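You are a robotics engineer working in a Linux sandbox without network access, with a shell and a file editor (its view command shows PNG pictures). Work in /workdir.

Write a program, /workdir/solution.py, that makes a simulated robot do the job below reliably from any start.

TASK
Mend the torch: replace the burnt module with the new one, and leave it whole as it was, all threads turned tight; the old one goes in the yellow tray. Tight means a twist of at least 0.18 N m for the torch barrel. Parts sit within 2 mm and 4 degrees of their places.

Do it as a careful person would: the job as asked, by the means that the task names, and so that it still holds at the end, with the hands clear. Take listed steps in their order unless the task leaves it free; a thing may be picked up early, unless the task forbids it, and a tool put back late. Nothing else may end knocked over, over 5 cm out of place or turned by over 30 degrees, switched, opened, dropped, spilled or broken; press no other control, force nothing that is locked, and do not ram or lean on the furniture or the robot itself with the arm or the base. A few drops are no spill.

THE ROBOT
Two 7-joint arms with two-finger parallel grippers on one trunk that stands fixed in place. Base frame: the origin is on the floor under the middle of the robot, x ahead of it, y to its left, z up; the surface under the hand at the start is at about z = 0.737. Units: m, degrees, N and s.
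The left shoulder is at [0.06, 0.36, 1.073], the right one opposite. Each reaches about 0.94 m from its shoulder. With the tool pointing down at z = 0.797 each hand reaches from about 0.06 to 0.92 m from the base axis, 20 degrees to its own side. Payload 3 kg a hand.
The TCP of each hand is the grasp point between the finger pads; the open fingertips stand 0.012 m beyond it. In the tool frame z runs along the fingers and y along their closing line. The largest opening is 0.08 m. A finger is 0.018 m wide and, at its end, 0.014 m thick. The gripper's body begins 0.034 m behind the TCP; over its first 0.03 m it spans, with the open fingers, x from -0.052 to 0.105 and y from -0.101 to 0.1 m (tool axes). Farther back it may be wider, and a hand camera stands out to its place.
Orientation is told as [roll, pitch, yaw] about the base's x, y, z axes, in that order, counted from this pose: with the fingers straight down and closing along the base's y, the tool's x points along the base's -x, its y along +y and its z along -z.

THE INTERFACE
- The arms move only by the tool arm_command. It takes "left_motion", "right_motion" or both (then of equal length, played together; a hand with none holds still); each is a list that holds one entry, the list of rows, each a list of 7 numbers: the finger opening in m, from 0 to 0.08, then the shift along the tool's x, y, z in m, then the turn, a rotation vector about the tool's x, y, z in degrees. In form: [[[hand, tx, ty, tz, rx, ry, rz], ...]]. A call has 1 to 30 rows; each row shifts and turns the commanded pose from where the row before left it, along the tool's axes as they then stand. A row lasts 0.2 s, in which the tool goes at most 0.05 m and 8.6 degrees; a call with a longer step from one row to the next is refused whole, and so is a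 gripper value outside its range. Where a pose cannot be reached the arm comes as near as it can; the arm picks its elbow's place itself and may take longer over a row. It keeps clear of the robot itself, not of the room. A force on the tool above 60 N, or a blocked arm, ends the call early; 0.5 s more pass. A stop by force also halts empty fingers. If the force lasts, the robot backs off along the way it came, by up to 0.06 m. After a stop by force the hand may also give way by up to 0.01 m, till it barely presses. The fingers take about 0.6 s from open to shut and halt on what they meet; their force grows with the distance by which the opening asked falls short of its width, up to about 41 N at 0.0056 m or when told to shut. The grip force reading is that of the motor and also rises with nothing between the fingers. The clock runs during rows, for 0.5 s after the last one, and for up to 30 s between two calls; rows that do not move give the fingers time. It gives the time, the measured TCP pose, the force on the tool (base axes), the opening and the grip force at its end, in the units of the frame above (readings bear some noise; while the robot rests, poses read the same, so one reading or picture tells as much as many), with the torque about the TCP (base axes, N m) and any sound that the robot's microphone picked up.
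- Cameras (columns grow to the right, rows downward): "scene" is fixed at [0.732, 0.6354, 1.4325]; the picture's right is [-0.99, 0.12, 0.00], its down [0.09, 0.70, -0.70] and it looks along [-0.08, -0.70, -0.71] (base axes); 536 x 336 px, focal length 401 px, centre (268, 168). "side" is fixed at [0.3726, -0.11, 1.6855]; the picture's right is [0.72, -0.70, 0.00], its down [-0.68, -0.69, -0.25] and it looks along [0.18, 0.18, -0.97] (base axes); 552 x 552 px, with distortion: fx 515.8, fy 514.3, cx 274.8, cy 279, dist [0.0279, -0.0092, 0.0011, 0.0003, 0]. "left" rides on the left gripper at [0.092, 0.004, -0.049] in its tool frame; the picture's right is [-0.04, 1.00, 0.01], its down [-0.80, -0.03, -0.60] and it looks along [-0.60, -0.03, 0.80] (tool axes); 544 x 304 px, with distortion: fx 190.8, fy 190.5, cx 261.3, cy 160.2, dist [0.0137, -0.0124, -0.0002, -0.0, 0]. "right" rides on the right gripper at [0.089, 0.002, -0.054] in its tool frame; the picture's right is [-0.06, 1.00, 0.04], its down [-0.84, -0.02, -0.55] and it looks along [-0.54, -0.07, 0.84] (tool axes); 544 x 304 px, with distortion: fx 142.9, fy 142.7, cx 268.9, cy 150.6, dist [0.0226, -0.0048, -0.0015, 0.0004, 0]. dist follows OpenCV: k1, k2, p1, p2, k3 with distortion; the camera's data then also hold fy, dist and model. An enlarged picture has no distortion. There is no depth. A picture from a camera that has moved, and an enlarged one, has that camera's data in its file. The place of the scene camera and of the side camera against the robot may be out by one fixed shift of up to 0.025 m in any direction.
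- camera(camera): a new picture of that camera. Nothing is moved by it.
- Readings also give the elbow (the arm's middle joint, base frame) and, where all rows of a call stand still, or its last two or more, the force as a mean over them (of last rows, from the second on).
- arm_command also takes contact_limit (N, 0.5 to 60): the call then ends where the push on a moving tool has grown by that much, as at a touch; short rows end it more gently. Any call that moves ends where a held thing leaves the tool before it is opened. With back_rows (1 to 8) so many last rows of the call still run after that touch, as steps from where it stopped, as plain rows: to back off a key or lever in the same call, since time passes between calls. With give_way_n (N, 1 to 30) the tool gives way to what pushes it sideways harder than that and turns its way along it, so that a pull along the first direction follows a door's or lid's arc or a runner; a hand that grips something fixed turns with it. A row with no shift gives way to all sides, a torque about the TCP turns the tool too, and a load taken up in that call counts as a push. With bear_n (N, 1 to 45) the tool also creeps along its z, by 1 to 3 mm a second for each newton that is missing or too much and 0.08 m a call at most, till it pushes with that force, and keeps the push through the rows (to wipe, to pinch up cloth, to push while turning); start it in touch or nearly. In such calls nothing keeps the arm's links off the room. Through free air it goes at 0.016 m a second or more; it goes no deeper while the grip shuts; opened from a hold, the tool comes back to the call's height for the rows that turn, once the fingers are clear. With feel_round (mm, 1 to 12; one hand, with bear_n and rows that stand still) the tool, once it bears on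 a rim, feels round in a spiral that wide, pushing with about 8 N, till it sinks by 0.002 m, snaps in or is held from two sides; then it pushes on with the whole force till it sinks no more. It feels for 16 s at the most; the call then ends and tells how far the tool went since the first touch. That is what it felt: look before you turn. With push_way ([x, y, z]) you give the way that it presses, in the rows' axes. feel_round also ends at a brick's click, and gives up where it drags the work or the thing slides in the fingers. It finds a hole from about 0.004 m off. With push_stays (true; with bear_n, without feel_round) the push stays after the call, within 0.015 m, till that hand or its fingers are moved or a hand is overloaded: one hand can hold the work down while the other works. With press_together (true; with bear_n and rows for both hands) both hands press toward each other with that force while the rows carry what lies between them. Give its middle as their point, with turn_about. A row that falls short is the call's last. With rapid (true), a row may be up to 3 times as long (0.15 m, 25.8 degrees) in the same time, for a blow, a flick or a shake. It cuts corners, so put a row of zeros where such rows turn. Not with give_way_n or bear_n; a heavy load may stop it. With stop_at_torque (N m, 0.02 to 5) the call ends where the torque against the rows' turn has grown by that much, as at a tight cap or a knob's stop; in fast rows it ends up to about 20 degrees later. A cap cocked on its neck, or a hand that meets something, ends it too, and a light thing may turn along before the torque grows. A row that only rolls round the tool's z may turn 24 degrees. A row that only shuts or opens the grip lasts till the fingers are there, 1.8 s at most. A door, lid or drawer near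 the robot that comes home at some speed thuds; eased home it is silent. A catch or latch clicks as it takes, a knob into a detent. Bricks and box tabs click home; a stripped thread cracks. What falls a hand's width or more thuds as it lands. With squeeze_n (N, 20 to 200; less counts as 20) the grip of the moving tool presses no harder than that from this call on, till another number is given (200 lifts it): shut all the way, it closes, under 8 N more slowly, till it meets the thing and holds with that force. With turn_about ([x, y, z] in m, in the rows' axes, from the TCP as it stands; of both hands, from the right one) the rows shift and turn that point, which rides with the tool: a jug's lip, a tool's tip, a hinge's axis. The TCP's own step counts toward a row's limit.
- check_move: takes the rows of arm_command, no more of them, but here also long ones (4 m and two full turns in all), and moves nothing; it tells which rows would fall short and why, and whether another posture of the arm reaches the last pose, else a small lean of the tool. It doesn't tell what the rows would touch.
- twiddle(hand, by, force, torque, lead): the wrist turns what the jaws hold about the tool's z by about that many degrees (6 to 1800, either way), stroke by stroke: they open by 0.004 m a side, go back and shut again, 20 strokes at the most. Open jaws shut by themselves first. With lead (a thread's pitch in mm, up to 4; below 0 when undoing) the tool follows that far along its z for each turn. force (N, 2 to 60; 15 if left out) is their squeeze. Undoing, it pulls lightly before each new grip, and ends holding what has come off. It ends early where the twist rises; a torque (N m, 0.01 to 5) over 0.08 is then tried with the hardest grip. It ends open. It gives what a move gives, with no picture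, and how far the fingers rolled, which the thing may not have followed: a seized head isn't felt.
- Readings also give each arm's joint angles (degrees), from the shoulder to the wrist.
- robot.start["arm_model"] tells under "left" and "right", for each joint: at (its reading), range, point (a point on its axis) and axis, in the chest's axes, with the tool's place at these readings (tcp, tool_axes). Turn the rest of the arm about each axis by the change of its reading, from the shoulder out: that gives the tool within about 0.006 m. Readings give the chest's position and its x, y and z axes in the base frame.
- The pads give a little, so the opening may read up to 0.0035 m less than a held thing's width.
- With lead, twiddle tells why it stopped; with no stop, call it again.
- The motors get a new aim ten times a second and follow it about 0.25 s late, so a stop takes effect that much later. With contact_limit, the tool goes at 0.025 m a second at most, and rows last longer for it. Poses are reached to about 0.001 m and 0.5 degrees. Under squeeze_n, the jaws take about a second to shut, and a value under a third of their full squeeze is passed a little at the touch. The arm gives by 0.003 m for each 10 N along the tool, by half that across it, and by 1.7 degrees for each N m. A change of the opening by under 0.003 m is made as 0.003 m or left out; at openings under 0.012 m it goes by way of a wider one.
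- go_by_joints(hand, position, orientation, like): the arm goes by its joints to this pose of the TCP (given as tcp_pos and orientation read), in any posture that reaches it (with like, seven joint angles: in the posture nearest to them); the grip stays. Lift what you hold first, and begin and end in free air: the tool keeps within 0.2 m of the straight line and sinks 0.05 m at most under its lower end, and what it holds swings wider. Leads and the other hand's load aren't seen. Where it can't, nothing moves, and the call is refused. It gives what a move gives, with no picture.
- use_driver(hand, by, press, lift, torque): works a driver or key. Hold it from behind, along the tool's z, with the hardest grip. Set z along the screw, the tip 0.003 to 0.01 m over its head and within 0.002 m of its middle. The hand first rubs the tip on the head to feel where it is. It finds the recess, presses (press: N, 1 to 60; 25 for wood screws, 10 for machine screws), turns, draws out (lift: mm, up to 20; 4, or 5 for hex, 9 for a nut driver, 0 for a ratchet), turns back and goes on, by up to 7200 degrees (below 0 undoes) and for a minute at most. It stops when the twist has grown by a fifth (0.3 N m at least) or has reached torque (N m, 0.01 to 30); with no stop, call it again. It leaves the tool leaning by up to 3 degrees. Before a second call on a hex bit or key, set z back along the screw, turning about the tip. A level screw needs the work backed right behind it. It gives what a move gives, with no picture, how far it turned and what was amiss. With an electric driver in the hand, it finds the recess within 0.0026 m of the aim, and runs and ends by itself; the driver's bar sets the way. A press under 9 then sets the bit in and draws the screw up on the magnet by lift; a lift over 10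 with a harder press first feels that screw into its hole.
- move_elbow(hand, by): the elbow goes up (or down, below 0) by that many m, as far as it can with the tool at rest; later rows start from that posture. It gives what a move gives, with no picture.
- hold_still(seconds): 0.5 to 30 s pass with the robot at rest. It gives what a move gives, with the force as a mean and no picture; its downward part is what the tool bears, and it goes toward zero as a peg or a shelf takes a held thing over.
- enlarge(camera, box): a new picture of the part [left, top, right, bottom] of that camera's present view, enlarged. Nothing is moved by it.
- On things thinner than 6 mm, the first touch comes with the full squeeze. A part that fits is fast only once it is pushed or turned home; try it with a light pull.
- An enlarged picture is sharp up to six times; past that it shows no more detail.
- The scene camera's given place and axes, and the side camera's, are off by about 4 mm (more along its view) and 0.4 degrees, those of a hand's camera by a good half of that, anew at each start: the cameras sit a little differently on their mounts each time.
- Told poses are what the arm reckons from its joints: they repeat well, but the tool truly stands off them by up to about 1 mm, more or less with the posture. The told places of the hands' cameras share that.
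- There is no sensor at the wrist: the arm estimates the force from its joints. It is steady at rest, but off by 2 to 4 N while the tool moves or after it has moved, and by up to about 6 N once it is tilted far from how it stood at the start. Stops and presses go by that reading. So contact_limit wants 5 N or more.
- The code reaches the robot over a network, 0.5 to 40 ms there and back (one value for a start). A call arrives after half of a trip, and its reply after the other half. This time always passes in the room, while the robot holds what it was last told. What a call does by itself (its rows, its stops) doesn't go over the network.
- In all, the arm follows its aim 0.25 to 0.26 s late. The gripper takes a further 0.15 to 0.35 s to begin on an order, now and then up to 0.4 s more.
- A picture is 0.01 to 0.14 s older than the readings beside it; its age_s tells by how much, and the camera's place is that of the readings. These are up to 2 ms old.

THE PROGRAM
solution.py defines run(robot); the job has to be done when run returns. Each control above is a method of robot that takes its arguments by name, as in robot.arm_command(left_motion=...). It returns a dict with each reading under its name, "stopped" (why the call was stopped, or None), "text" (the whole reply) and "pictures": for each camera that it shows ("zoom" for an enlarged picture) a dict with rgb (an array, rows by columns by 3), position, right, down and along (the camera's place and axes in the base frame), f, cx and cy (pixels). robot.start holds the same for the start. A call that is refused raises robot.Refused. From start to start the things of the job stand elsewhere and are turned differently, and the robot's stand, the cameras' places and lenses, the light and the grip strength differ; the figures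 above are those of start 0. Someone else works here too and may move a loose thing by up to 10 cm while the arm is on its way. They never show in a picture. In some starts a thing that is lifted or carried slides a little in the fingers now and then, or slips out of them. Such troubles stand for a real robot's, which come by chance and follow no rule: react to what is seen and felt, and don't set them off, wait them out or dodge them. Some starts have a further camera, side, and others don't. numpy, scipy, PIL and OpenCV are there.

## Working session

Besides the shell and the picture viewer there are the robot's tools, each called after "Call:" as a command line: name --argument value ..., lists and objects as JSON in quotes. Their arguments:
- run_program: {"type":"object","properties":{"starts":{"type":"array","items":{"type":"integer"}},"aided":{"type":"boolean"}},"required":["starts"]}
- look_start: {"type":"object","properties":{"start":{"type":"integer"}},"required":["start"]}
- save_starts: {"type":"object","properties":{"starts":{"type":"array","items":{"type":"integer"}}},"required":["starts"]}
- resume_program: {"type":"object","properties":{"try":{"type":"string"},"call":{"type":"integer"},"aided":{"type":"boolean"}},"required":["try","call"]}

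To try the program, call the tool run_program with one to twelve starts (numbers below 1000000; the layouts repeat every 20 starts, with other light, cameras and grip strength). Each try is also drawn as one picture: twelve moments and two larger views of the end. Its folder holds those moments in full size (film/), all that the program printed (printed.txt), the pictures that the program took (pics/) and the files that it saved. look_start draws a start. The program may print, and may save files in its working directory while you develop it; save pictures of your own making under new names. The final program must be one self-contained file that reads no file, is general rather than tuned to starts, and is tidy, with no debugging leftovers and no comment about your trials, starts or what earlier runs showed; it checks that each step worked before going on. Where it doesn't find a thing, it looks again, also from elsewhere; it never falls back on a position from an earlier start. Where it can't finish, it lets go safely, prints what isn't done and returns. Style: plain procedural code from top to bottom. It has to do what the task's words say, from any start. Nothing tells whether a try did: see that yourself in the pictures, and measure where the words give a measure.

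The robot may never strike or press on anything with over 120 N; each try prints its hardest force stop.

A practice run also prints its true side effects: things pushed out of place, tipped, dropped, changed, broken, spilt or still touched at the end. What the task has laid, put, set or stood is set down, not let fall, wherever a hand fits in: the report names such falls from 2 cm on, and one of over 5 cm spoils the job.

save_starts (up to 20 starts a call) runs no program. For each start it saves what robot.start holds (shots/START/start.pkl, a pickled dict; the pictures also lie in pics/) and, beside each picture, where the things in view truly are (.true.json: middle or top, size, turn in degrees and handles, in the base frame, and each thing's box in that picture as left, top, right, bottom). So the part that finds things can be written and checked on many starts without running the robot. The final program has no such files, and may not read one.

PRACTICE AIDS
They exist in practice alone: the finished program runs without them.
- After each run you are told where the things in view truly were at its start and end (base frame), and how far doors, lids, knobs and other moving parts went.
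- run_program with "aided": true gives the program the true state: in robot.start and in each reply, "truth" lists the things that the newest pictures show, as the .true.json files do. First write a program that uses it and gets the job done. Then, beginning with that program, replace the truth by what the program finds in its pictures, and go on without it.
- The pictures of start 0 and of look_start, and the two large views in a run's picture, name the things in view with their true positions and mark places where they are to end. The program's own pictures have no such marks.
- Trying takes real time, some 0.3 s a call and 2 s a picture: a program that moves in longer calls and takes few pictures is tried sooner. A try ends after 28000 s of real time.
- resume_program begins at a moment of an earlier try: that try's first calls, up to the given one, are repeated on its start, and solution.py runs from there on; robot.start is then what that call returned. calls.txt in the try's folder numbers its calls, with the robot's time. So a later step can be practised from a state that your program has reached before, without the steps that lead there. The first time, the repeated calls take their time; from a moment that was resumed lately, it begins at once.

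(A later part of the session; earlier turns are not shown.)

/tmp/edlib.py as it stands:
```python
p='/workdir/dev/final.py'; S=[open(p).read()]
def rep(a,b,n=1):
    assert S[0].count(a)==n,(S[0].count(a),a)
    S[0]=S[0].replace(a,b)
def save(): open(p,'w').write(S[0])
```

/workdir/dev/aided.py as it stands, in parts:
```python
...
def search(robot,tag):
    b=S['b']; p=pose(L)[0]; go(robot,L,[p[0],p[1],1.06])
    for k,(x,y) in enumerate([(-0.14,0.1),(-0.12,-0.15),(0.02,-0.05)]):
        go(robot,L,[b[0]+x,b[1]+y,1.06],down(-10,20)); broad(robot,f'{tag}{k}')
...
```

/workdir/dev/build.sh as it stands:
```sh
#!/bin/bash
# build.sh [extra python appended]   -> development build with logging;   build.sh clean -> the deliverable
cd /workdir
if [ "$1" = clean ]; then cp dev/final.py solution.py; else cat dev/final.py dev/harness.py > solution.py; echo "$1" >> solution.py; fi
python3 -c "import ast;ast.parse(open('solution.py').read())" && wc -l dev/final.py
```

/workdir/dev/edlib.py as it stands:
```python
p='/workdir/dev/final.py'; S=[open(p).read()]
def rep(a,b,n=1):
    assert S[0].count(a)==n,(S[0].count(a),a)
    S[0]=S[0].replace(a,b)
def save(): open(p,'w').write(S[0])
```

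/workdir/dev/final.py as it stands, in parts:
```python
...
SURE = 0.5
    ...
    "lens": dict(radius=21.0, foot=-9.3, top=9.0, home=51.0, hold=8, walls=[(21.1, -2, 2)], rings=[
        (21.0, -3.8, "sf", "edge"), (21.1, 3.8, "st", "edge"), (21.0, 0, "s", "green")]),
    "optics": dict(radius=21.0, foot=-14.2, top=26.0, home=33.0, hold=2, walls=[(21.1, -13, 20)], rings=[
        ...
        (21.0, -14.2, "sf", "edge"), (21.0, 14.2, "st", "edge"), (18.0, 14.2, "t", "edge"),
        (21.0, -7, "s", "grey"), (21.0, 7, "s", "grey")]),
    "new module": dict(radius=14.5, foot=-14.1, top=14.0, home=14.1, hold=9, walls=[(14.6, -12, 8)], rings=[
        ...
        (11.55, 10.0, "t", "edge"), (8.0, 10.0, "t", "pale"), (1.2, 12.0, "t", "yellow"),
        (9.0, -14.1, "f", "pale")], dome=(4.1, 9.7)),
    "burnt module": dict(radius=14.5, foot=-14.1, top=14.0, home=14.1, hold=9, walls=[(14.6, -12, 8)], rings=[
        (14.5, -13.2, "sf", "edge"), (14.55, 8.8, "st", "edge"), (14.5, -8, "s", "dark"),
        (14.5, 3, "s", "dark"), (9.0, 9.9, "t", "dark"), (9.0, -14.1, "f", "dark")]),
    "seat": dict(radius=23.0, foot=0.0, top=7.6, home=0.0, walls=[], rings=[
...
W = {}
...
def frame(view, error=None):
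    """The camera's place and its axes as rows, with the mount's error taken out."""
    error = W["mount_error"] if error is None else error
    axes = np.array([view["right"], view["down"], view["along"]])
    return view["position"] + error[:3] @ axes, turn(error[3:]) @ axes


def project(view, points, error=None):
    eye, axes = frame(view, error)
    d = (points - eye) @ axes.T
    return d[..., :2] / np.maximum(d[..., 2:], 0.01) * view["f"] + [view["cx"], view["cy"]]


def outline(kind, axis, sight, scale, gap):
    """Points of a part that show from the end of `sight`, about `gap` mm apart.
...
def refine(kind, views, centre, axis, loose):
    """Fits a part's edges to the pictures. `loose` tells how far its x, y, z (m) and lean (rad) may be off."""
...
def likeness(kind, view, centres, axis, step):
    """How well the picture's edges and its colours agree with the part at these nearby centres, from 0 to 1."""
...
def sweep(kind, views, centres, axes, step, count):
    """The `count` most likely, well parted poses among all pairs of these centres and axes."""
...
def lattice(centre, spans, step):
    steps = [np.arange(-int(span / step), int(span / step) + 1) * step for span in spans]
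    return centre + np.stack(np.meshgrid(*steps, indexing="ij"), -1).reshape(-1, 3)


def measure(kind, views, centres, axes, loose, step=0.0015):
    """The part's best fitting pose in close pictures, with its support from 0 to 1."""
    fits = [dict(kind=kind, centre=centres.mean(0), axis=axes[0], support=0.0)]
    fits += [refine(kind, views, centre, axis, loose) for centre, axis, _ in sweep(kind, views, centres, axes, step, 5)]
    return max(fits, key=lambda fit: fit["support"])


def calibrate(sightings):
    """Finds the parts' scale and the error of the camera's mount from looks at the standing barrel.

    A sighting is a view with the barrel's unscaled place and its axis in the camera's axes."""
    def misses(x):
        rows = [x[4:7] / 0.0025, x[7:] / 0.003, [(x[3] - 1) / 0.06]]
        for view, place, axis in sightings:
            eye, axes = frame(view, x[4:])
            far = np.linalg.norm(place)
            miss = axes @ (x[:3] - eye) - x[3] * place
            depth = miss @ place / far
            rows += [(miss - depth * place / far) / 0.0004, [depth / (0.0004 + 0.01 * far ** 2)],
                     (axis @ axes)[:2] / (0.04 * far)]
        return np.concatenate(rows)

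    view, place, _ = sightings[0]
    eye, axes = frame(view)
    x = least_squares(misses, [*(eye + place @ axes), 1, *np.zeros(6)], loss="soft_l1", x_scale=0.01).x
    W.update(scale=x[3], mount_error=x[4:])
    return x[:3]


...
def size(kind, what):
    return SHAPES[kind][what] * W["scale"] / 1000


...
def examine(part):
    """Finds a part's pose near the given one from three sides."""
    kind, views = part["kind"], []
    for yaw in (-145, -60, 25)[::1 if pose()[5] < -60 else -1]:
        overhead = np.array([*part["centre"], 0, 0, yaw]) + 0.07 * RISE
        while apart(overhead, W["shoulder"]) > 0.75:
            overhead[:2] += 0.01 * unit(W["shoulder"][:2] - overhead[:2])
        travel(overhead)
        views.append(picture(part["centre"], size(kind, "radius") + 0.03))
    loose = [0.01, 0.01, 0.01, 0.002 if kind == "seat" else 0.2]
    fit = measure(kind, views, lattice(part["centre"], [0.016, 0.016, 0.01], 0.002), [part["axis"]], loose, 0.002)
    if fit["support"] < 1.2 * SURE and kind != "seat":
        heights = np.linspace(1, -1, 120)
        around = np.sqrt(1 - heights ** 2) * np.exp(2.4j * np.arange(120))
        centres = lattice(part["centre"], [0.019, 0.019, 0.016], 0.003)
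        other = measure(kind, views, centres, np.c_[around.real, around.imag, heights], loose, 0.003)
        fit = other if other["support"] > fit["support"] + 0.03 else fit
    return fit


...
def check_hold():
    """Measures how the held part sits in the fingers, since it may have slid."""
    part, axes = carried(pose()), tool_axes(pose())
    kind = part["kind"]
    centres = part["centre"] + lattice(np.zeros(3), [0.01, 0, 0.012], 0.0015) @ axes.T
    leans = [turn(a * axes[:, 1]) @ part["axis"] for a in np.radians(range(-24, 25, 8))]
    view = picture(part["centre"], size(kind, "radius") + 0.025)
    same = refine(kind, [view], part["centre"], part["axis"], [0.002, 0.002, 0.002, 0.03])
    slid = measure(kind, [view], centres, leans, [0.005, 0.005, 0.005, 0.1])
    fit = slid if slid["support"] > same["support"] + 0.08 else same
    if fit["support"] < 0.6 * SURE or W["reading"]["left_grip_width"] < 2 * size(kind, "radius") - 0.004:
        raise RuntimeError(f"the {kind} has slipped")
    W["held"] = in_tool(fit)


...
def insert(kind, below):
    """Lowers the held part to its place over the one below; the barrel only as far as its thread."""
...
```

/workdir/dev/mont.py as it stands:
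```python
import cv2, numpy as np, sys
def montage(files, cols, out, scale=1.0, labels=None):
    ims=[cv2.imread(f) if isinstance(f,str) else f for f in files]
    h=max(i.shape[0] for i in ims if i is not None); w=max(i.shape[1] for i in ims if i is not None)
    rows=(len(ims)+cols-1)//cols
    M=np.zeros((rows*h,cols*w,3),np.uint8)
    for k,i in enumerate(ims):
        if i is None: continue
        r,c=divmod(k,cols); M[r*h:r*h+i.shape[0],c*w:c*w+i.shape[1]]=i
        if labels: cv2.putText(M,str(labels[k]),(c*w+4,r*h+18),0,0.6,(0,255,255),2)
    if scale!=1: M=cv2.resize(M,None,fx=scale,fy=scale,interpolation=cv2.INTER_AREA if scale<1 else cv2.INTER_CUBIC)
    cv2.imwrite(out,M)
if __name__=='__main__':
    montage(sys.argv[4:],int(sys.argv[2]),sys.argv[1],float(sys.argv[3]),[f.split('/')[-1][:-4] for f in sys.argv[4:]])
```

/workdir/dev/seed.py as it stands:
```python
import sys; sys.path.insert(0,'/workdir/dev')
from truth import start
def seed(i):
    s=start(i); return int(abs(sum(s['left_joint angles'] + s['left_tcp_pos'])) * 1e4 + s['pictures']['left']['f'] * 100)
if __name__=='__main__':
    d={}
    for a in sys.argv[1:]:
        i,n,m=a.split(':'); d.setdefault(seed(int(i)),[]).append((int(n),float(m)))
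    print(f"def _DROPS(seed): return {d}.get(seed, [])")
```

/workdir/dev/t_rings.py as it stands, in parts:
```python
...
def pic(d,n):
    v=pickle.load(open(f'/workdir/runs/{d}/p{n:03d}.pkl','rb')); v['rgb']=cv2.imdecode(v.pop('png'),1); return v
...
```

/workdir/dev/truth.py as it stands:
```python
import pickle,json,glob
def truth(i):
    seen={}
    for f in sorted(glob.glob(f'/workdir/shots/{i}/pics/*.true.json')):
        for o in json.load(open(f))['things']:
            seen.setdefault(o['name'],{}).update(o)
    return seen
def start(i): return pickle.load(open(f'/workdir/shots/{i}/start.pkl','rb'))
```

View /workdir/dev/m.png

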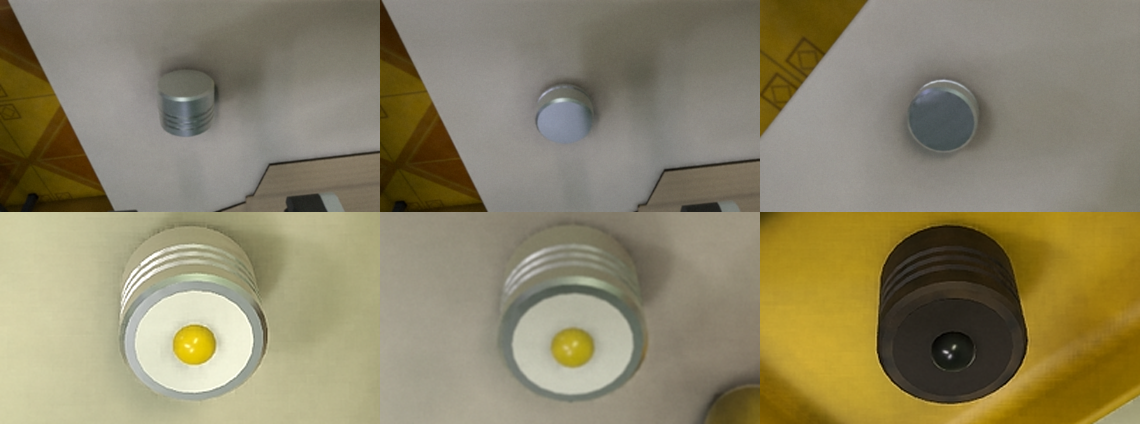

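```bash
cd /workdir && cat > /tmp/ed.py <<'E'
import sys; sys.path.insert(0,'/workdir/dev')
from edlib import *
rep('''        (21.0, -3.8, "sf", "edge"), (21.1, 3.8, "st", "edge"), (21.0, 0, "s", "green")]),''',
'''        (21.0, -3.8, "sf", "edge"), (21.1, 3.8, "st", "edge"), (17.5, -3.8, "tf", "edge"),
        (17.5, -8.6, "tf", "edge"), (21.0, 0, "s", "green")]),''')
rep('''        (21.0, -7, "s", "grey"), (21.0, 7, "s", "grey")]),''',
'''        (16.0, -14.2, "f", "edge"), (21.0, -7, "s", "grey"), (21.0, 7, "s", "grey")]),''')
rep('''        (9.0, -14.1, "f", "pale")], dome''','''        (14.5, 4.7, "s", "edge"), (2.0, -14.1, "f", "pale")], dome''')
rep('''    if fit["support"] < 1.2 * SURE and kind != "seat":
        heights''','''    if kind == "seat":
        return fit
    if fit["support"] < 1.2 * SURE:
        heights''')
rep('''        other = measure(kind, views, centres, np.c_[around.real, around.imag, heights], loose, 0.003)
        fit = other if other["support"] > fit["support"] + 0.03 else fit
    return fit
''','''        fit = better(fit, measure(kind, views, centres, np.c_[around.real, around.imag, heights], loose, 0.003), 0.03)
    flipped = measure(kind, views, lattice(fit["centre"], [0.006] * 3, 0.0015), [-fit["axis"]], loose)
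    return better(fit, flipped, 0.03 * fit["axis"][2])
''')
rep('''def calibrate(sightings):''','''def better(fit, rival, margin):
    return rival if rival["support"] > fit["support"] + margin else fit


def calibrate(sightings):''')
rep('''    slid = measure(kind, [view], centres, leans, [0.005, 0.005, 0.005, 0.1])
    fit = slid if slid["support"] > same["support"] + 0.08 else same
''','''    fit = better(same, measure(kind, [view], centres, leans, [0.005, 0.005, 0.005, 0.1]), 0.08)
''')
save()
E
python3 /tmp/ed.py; cat > dev/t_flip.py <<'E'
# re-runs examine() on logged picture triples; prints wrong-way-up fits and support ranges
import sys,re,glob,collections; sys.path.insert(0,'/workdir/dev')
from t_rings import *
from multiprocessing import Pool
def job(a):
    d,n,kind,c,tt=a; V=[pic(d,k) for k in (n-2,n-1,n)]; F.W.update(V[0]['W'],shoulder=np.array([.06,.36,1.07]))
    it=iter(V); F.picture=lambda *a:next(it); F.travel=lambda g:None; F.pose=lambda:np.zeros(6)
    log=[]; m=F.measure
    def mm(*a,**k): r=m(*a,**k); log.append(r['support']); return r
    F.measure=mm; c=c/1000+[0,0,F.W['table']]; f=F.examine(dict(kind=kind,centre=c+[.003,-.002,0],axis=F.UP)); F.measure=m
    return d,n,kind,tt,np.degrees(np.arccos(np.clip(f['axis'][2],-1,1))),max(log[:-1]),log[-1],np.linalg.norm(f['centre']-c)*1000
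if __name__=='__main__':
    J=[]; cnt=collections.Counter()
    for d in sys.argv[2:]:
        for f in sorted(glob.glob(f'/workdir/runs/{d}*/log.txt')):
            for l in open(f):
                m=re.search(r' p(\d+) measure v3 a1 (.*) sup (\S+) at \[(.*?)\].*err \[(.*?)\] true tilt (\d+)',l)
                if not m or m[2]=='seat' or not re.search(sys.argv[1],m[2]): continue
                c,e=np.array(m[4].split(),float),np.array(m[5].split(),float); key=(f,m[2],int(m[6])//20); cnt[key]+=np.linalg.norm(e)<14
                if np.linalg.norm(e)<14 and cnt[key]<=(6 if m[2]=='reflector' else 1): J.append((f.split('/')[-2],int(m[1]),m[2],c-e,int(m[6])))
    R=Pool(2).map(job,J); G=collections.defaultdict(list)
    for r in R:
        G[r[2],r[3]].append(r)
        if abs(r[3]-r[4])>10 or r[7]>3.5: print('BAD',r[:4],np.round(r[4:],2))
    for k,v in sorted(G.items()): print(k,len(v),' '.join(f"{r[5]:.2f}/{r[6]:.2f}" for r in v[:9]))
E
time python3 dev/t_flip.py . 030 026_start32 026_start34 026_start13 025_start28
```

```text
BAD ('030_start19', 50, 'burnt module', 0) [179.25   0.74   0.78   4.07]
BAD ('026_start32', 87, 'optics', 90) [10.88  0.15  0.13  7.62]
BAD ('026_start34', 207, 'new module', 63) [131.49   0.37   0.19   7.85]
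('barrel', 0) 10 0.75/0.38 0.87/0.50 0.72/0.36 0.72/0.39 0.63/0.37 0.77/0.45 0.74/0.45 0.82/0.41 0.74/0.36
('burnt module', 0) 9 0.74/0.78 0.91/0.91 0.59/0.57 0.73/0.73 0.75/0.76 0.75/0.75 0.73/0.73 0.67/0.67 0.77/0.77
('lens', 180) 1 0.76/0.52
('new module', 0) 10 0.77/0.40 0.85/0.47 0.78/0.38 0.71/0.37 0.75/0.41 0.70/0.33 0.77/0.35 0.72/0.38 0.53/0.38
('new module', 63) 1 0.37/0.19
('optics', 0) 9 0.73/0.19 0.80/0.20 0.72/0.19 0.72/0.19 0.79/0.20 0.67/0.15 0.79/0.18 0.87/0.25 0.79/0.20
('optics', 90) 1 0.15/0.13
('reflector', 0) 2 0.82/0.71 0.78/0.68
('reflector', 90) 6 0.63/0.58 0.66/0.59 0.61/0.59 0.70/0.57 0.70/0.55 0.58/0.51
('reflector', 180) 2 0.78/0.50 0.66/0.44
real	0m20.655s
user	0m36.236s
sys	0m0.609s
```

```bash
cd /workdir && cat > /tmp/t.py <<'E'
import sys; sys.path.insert(0,'/workdir/dev')
from t_rings import *
V=[pic('026_start34',k) for k in (205,206,207)]; F.W.update(V[0]['W']); T=V[0]['truth']['new module']; print(T['centre'],F.W['table'])
c=np.array(T['centre'])+[-.0013,0,-.0015]
h=np.linspace(1,-1,120); ar=np.sqrt(1-h**2)*np.exp(2.4j*np.arange(120)); AX=np.c_[ar.real,ar.imag,h]
L=[.01,.01,.01,.2]
for cc,a,s in F.sweep('new module',V,F.lattice(c+[.003,-.002,0],[.019,.019,.016],.003),AX,.003,12):
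    f=F.refine('new module',V,cc,a,L); print(((cc-c)*1e3).round(),a.round(2),round(float(s),2),'->',((f['centre']-c)*1e3).round(1),f['axis'].round(2),round(f['support'],2))
f=F.measure('new module',V,F.lattice(c,[.002]*3,.001),AX[abs(h-.45)<.15],L); print(((f['centre']-c)*1e3).round(1),f['axis'].round(2),f['support'],[np.round(F.likeness('new module',v,f['centre'][None],f['axis'],.003),2).ravel().tolist() for v in V])
ims=[]
for v in V:
    o,w,s=F.outline('new module',f['axis'],F.frame(v)[0]-f['centre'],F.W['scale'],1.5); u=F.project(v,c).astype(int); k=70
    im=cv2.resize(v['rgb'][u[1]-k:u[1]+k,u[0]-k:u[0]+k],None,fx=2.5,fy=2.5,interpolation=cv2.INTER_CUBIC)[:,:,::-1].copy()
    for p,t in zip((F.project(v,f['centre']+o)-u+k+.5)*2.5,s): cv2.circle(im,(int(p[0]),int(p[1])),1,(0,0,255) if t=='edge' else (255,0,0),-1)
    ims.append(im)
montage(ims,3,'/workdir/dev/m.png',1,['']*3)
E
python3 /tmp/t.py
```

```text
[0.539, 0.092, 0.793] 0.7310290602127236
[ 0.  1. -6.] [ 0.53  0.65 -0.55] 0.71 -> [-0.9  0.9 -5.5] [ 0.48  0.62 -0.63] 0.32
[ 0.  1. -6.] [ 0.32 -0.16 -0.93] 0.71 -> [ 0.4  0.9 -6.5] [ 0.36 -0.14 -0.92] 0.33
[ 0. -2. -6.] [ 0.3  -0.69 -0.66] 0.7 -> [-0.5 -2.4 -5.7] [ 0.29 -0.69 -0.66] 0.38
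[ 0. -2. -6.] [ 0.09 -0.46 -0.88] 0.69 -> [-0.2 -1.9 -6.6] [ 0.1  -0.5  -0.86] 0.32
[ 0.  1. -9.] [ 0.24  0.69 -0.68] 0.68 -> [ 0.3  0.  -8.5] [ 0.22  0.66 -0.72] 0.36
[ -3.  -8. -15.] [ 0.3  -0.69 -0.66] 0.68 -> [ -3.2  -8.  -14.2] [ 0.34 -0.64 -0.7 ] 0.37
[ 0. -2. -3.] [ 0.05 -0.85 -0.53] 0.67 -> [-0.5 -1.7 -1.7] [ 0.07 -0.81 -0.58] 0.39
[  3.  -2. -15.] [ 0.32 -0.16 -0.93] 0.67 -> [  2.7  -2.3 -15.5] [ 0.23 -0.19 -0.96] 0.35
[ 0.  1. -9.] [ 0.23  0.37 -0.9 ] 0.67 -> [ 0.   1.6 -7.2] [ 0.27  0.4  -0.88] 0.32
[  0.  -2. -15.] [ 0.68 -0.17 -0.71] 0.66 -> [  0.3  -2.6 -14.3] [ 0.69 -0.23 -0.69] 0.37
[  3.  -2. -15.] [ 0.09 -0.46 -0.88] 0.66 -> [  3.2  -1.5 -16.8] [ 0.06 -0.42 -0.9 ] 0.34
[-6.  1.  0.] [-0.09 -0.24 -0.97] 0.65 -> [-6.   1.2 -1.3] [-0.08 -0.23 -0.97] 0.33
[ 0.6 -0.3 -0.1] [ 0.82 -0.25  0.51] 0.5906898785709055 [[0.6, 1.0], [0.68, 1.0], [0.77, 1.0]]
```

View /workdir/dev/m.png

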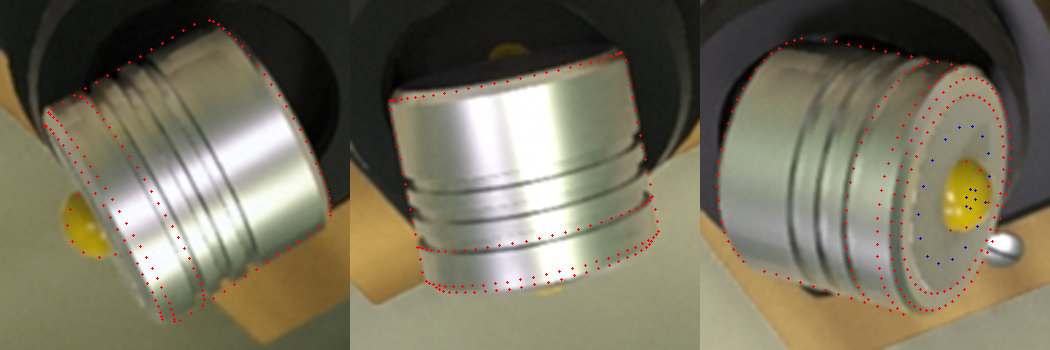

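```bash
cd /workdir && cat > /tmp/ed.py <<'E'
import sys; sys.path.insert(0,'/workdir/dev')
from edlib import *
rep('''    fits += [refine(kind, views, centre, axis, loose) for centre, axis, _ in sweep(kind, views, centres, axes, step, 5)]
''','''    for centre, axis, _ in sweep(kind, views, centres, axes, step, 5 + len(axes) // 10):
        fits.append(refine(kind, views, centre, axis, loose))
''')
rep('''        heights = np.linspace(1, -1, 120)
        around = np.sqrt(1 - heights ** 2) * np.exp(2.4j * np.arange(120))
        centres = lattice(part["centre"], [0.019, 0.019, 0.016], 0.003)
        fit = better(fit, measure(kind, views, centres, np.c_[around.real, around.imag, heights], loose, 0.003), 0.03)
''','''        heights, step = np.linspace(1, -1, 300), size(kind, "radius") / 7
        around = np.sqrt(1 - heights ** 2) * np.exp(2.4j * np.arange(300))
        centres = lattice(part["centre"], [0.018, 0.018, 0.016], step)
        fit = better(fit, measure(kind, views, centres, np.c_[around.real, around.imag, heights], loose, step), 0.03)
''')
rep('''        (14.5, -13.2, "sf", "edge"), (14.55, 8.8, "st", "edge"), (14.5, -8, "s", "dark"),
        (14.5, 3, "s", "dark"), (9.0, 9.9, "t", "dark"), (9.0, -14.1, "f", "dark")]),''',
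'''        (14.5, -13.2, "sf", "edge"), (14.5, 4.7, "s", "edge"), (14.55, 8.8, "st", "edge"),
        (14.5, -8, "s", "dark"), (14.5, 3, "s", "dark"), (9.0, 9.9, "t", "dark"), (9.0, -14.1, "f", "dark")]),''')
save()
E
python3 /tmp/ed.py; time python3 dev/t_flip.py "module|reflector|lens" 030 026_start32 026_start34 026_start13 025_start28 026_start26 026_start36; grep -c "true tilt [6-9][0-9] \|true tilt 1[0-9][0-9]" runs/02[056]*/log.txt | grep -v ":0"
```

```text
('burnt module', 0) 11 0.75/0.65 0.89/0.77 0.57/0.50 0.73/0.62 0.74/0.64 0.73/0.64 0.72/0.63 0.68/0.68 0.75/0.65
('lens', 180) 1 0.76/0.52
('new module', 0) 12 0.77/0.40 0.85/0.47 0.78/0.38 0.71/0.37 0.75/0.41 0.70/0.33 0.77/0.35 0.72/0.38 0.53/0.38
('new module', 63) 1 0.75/0.52
('reflector', 0) 2 0.82/0.71 0.78/0.68
('reflector', 90) 6 0.63/0.57 0.66/0.58 0.61/0.59 0.70/0.57 0.71/0.55 0.65/0.51
('reflector', 180) 2 0.78/0.50 0.66/0.44
runs/020_start3/log.txt:170
runs/025_start28/log.txt:24
runs/026_start13/log.txt:62
runs/026_start32/log.txt:172
runs/026_start34/log.txt:9
runs/026_start38/log.txt:2
real	0m45.572s
user	1m10.497s
sys	0m2.497s
```

```bash
cd /workdir
dev/build.sh "$(python3 dev/seed.py 0:2:0.012 1:2:0.028 2:1:0.035 4:1:0.07 5:3:0.02 6:5:0.06 7:6:0.08 9:4:0.06)"
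```

```text
1077 dev/final.py
```

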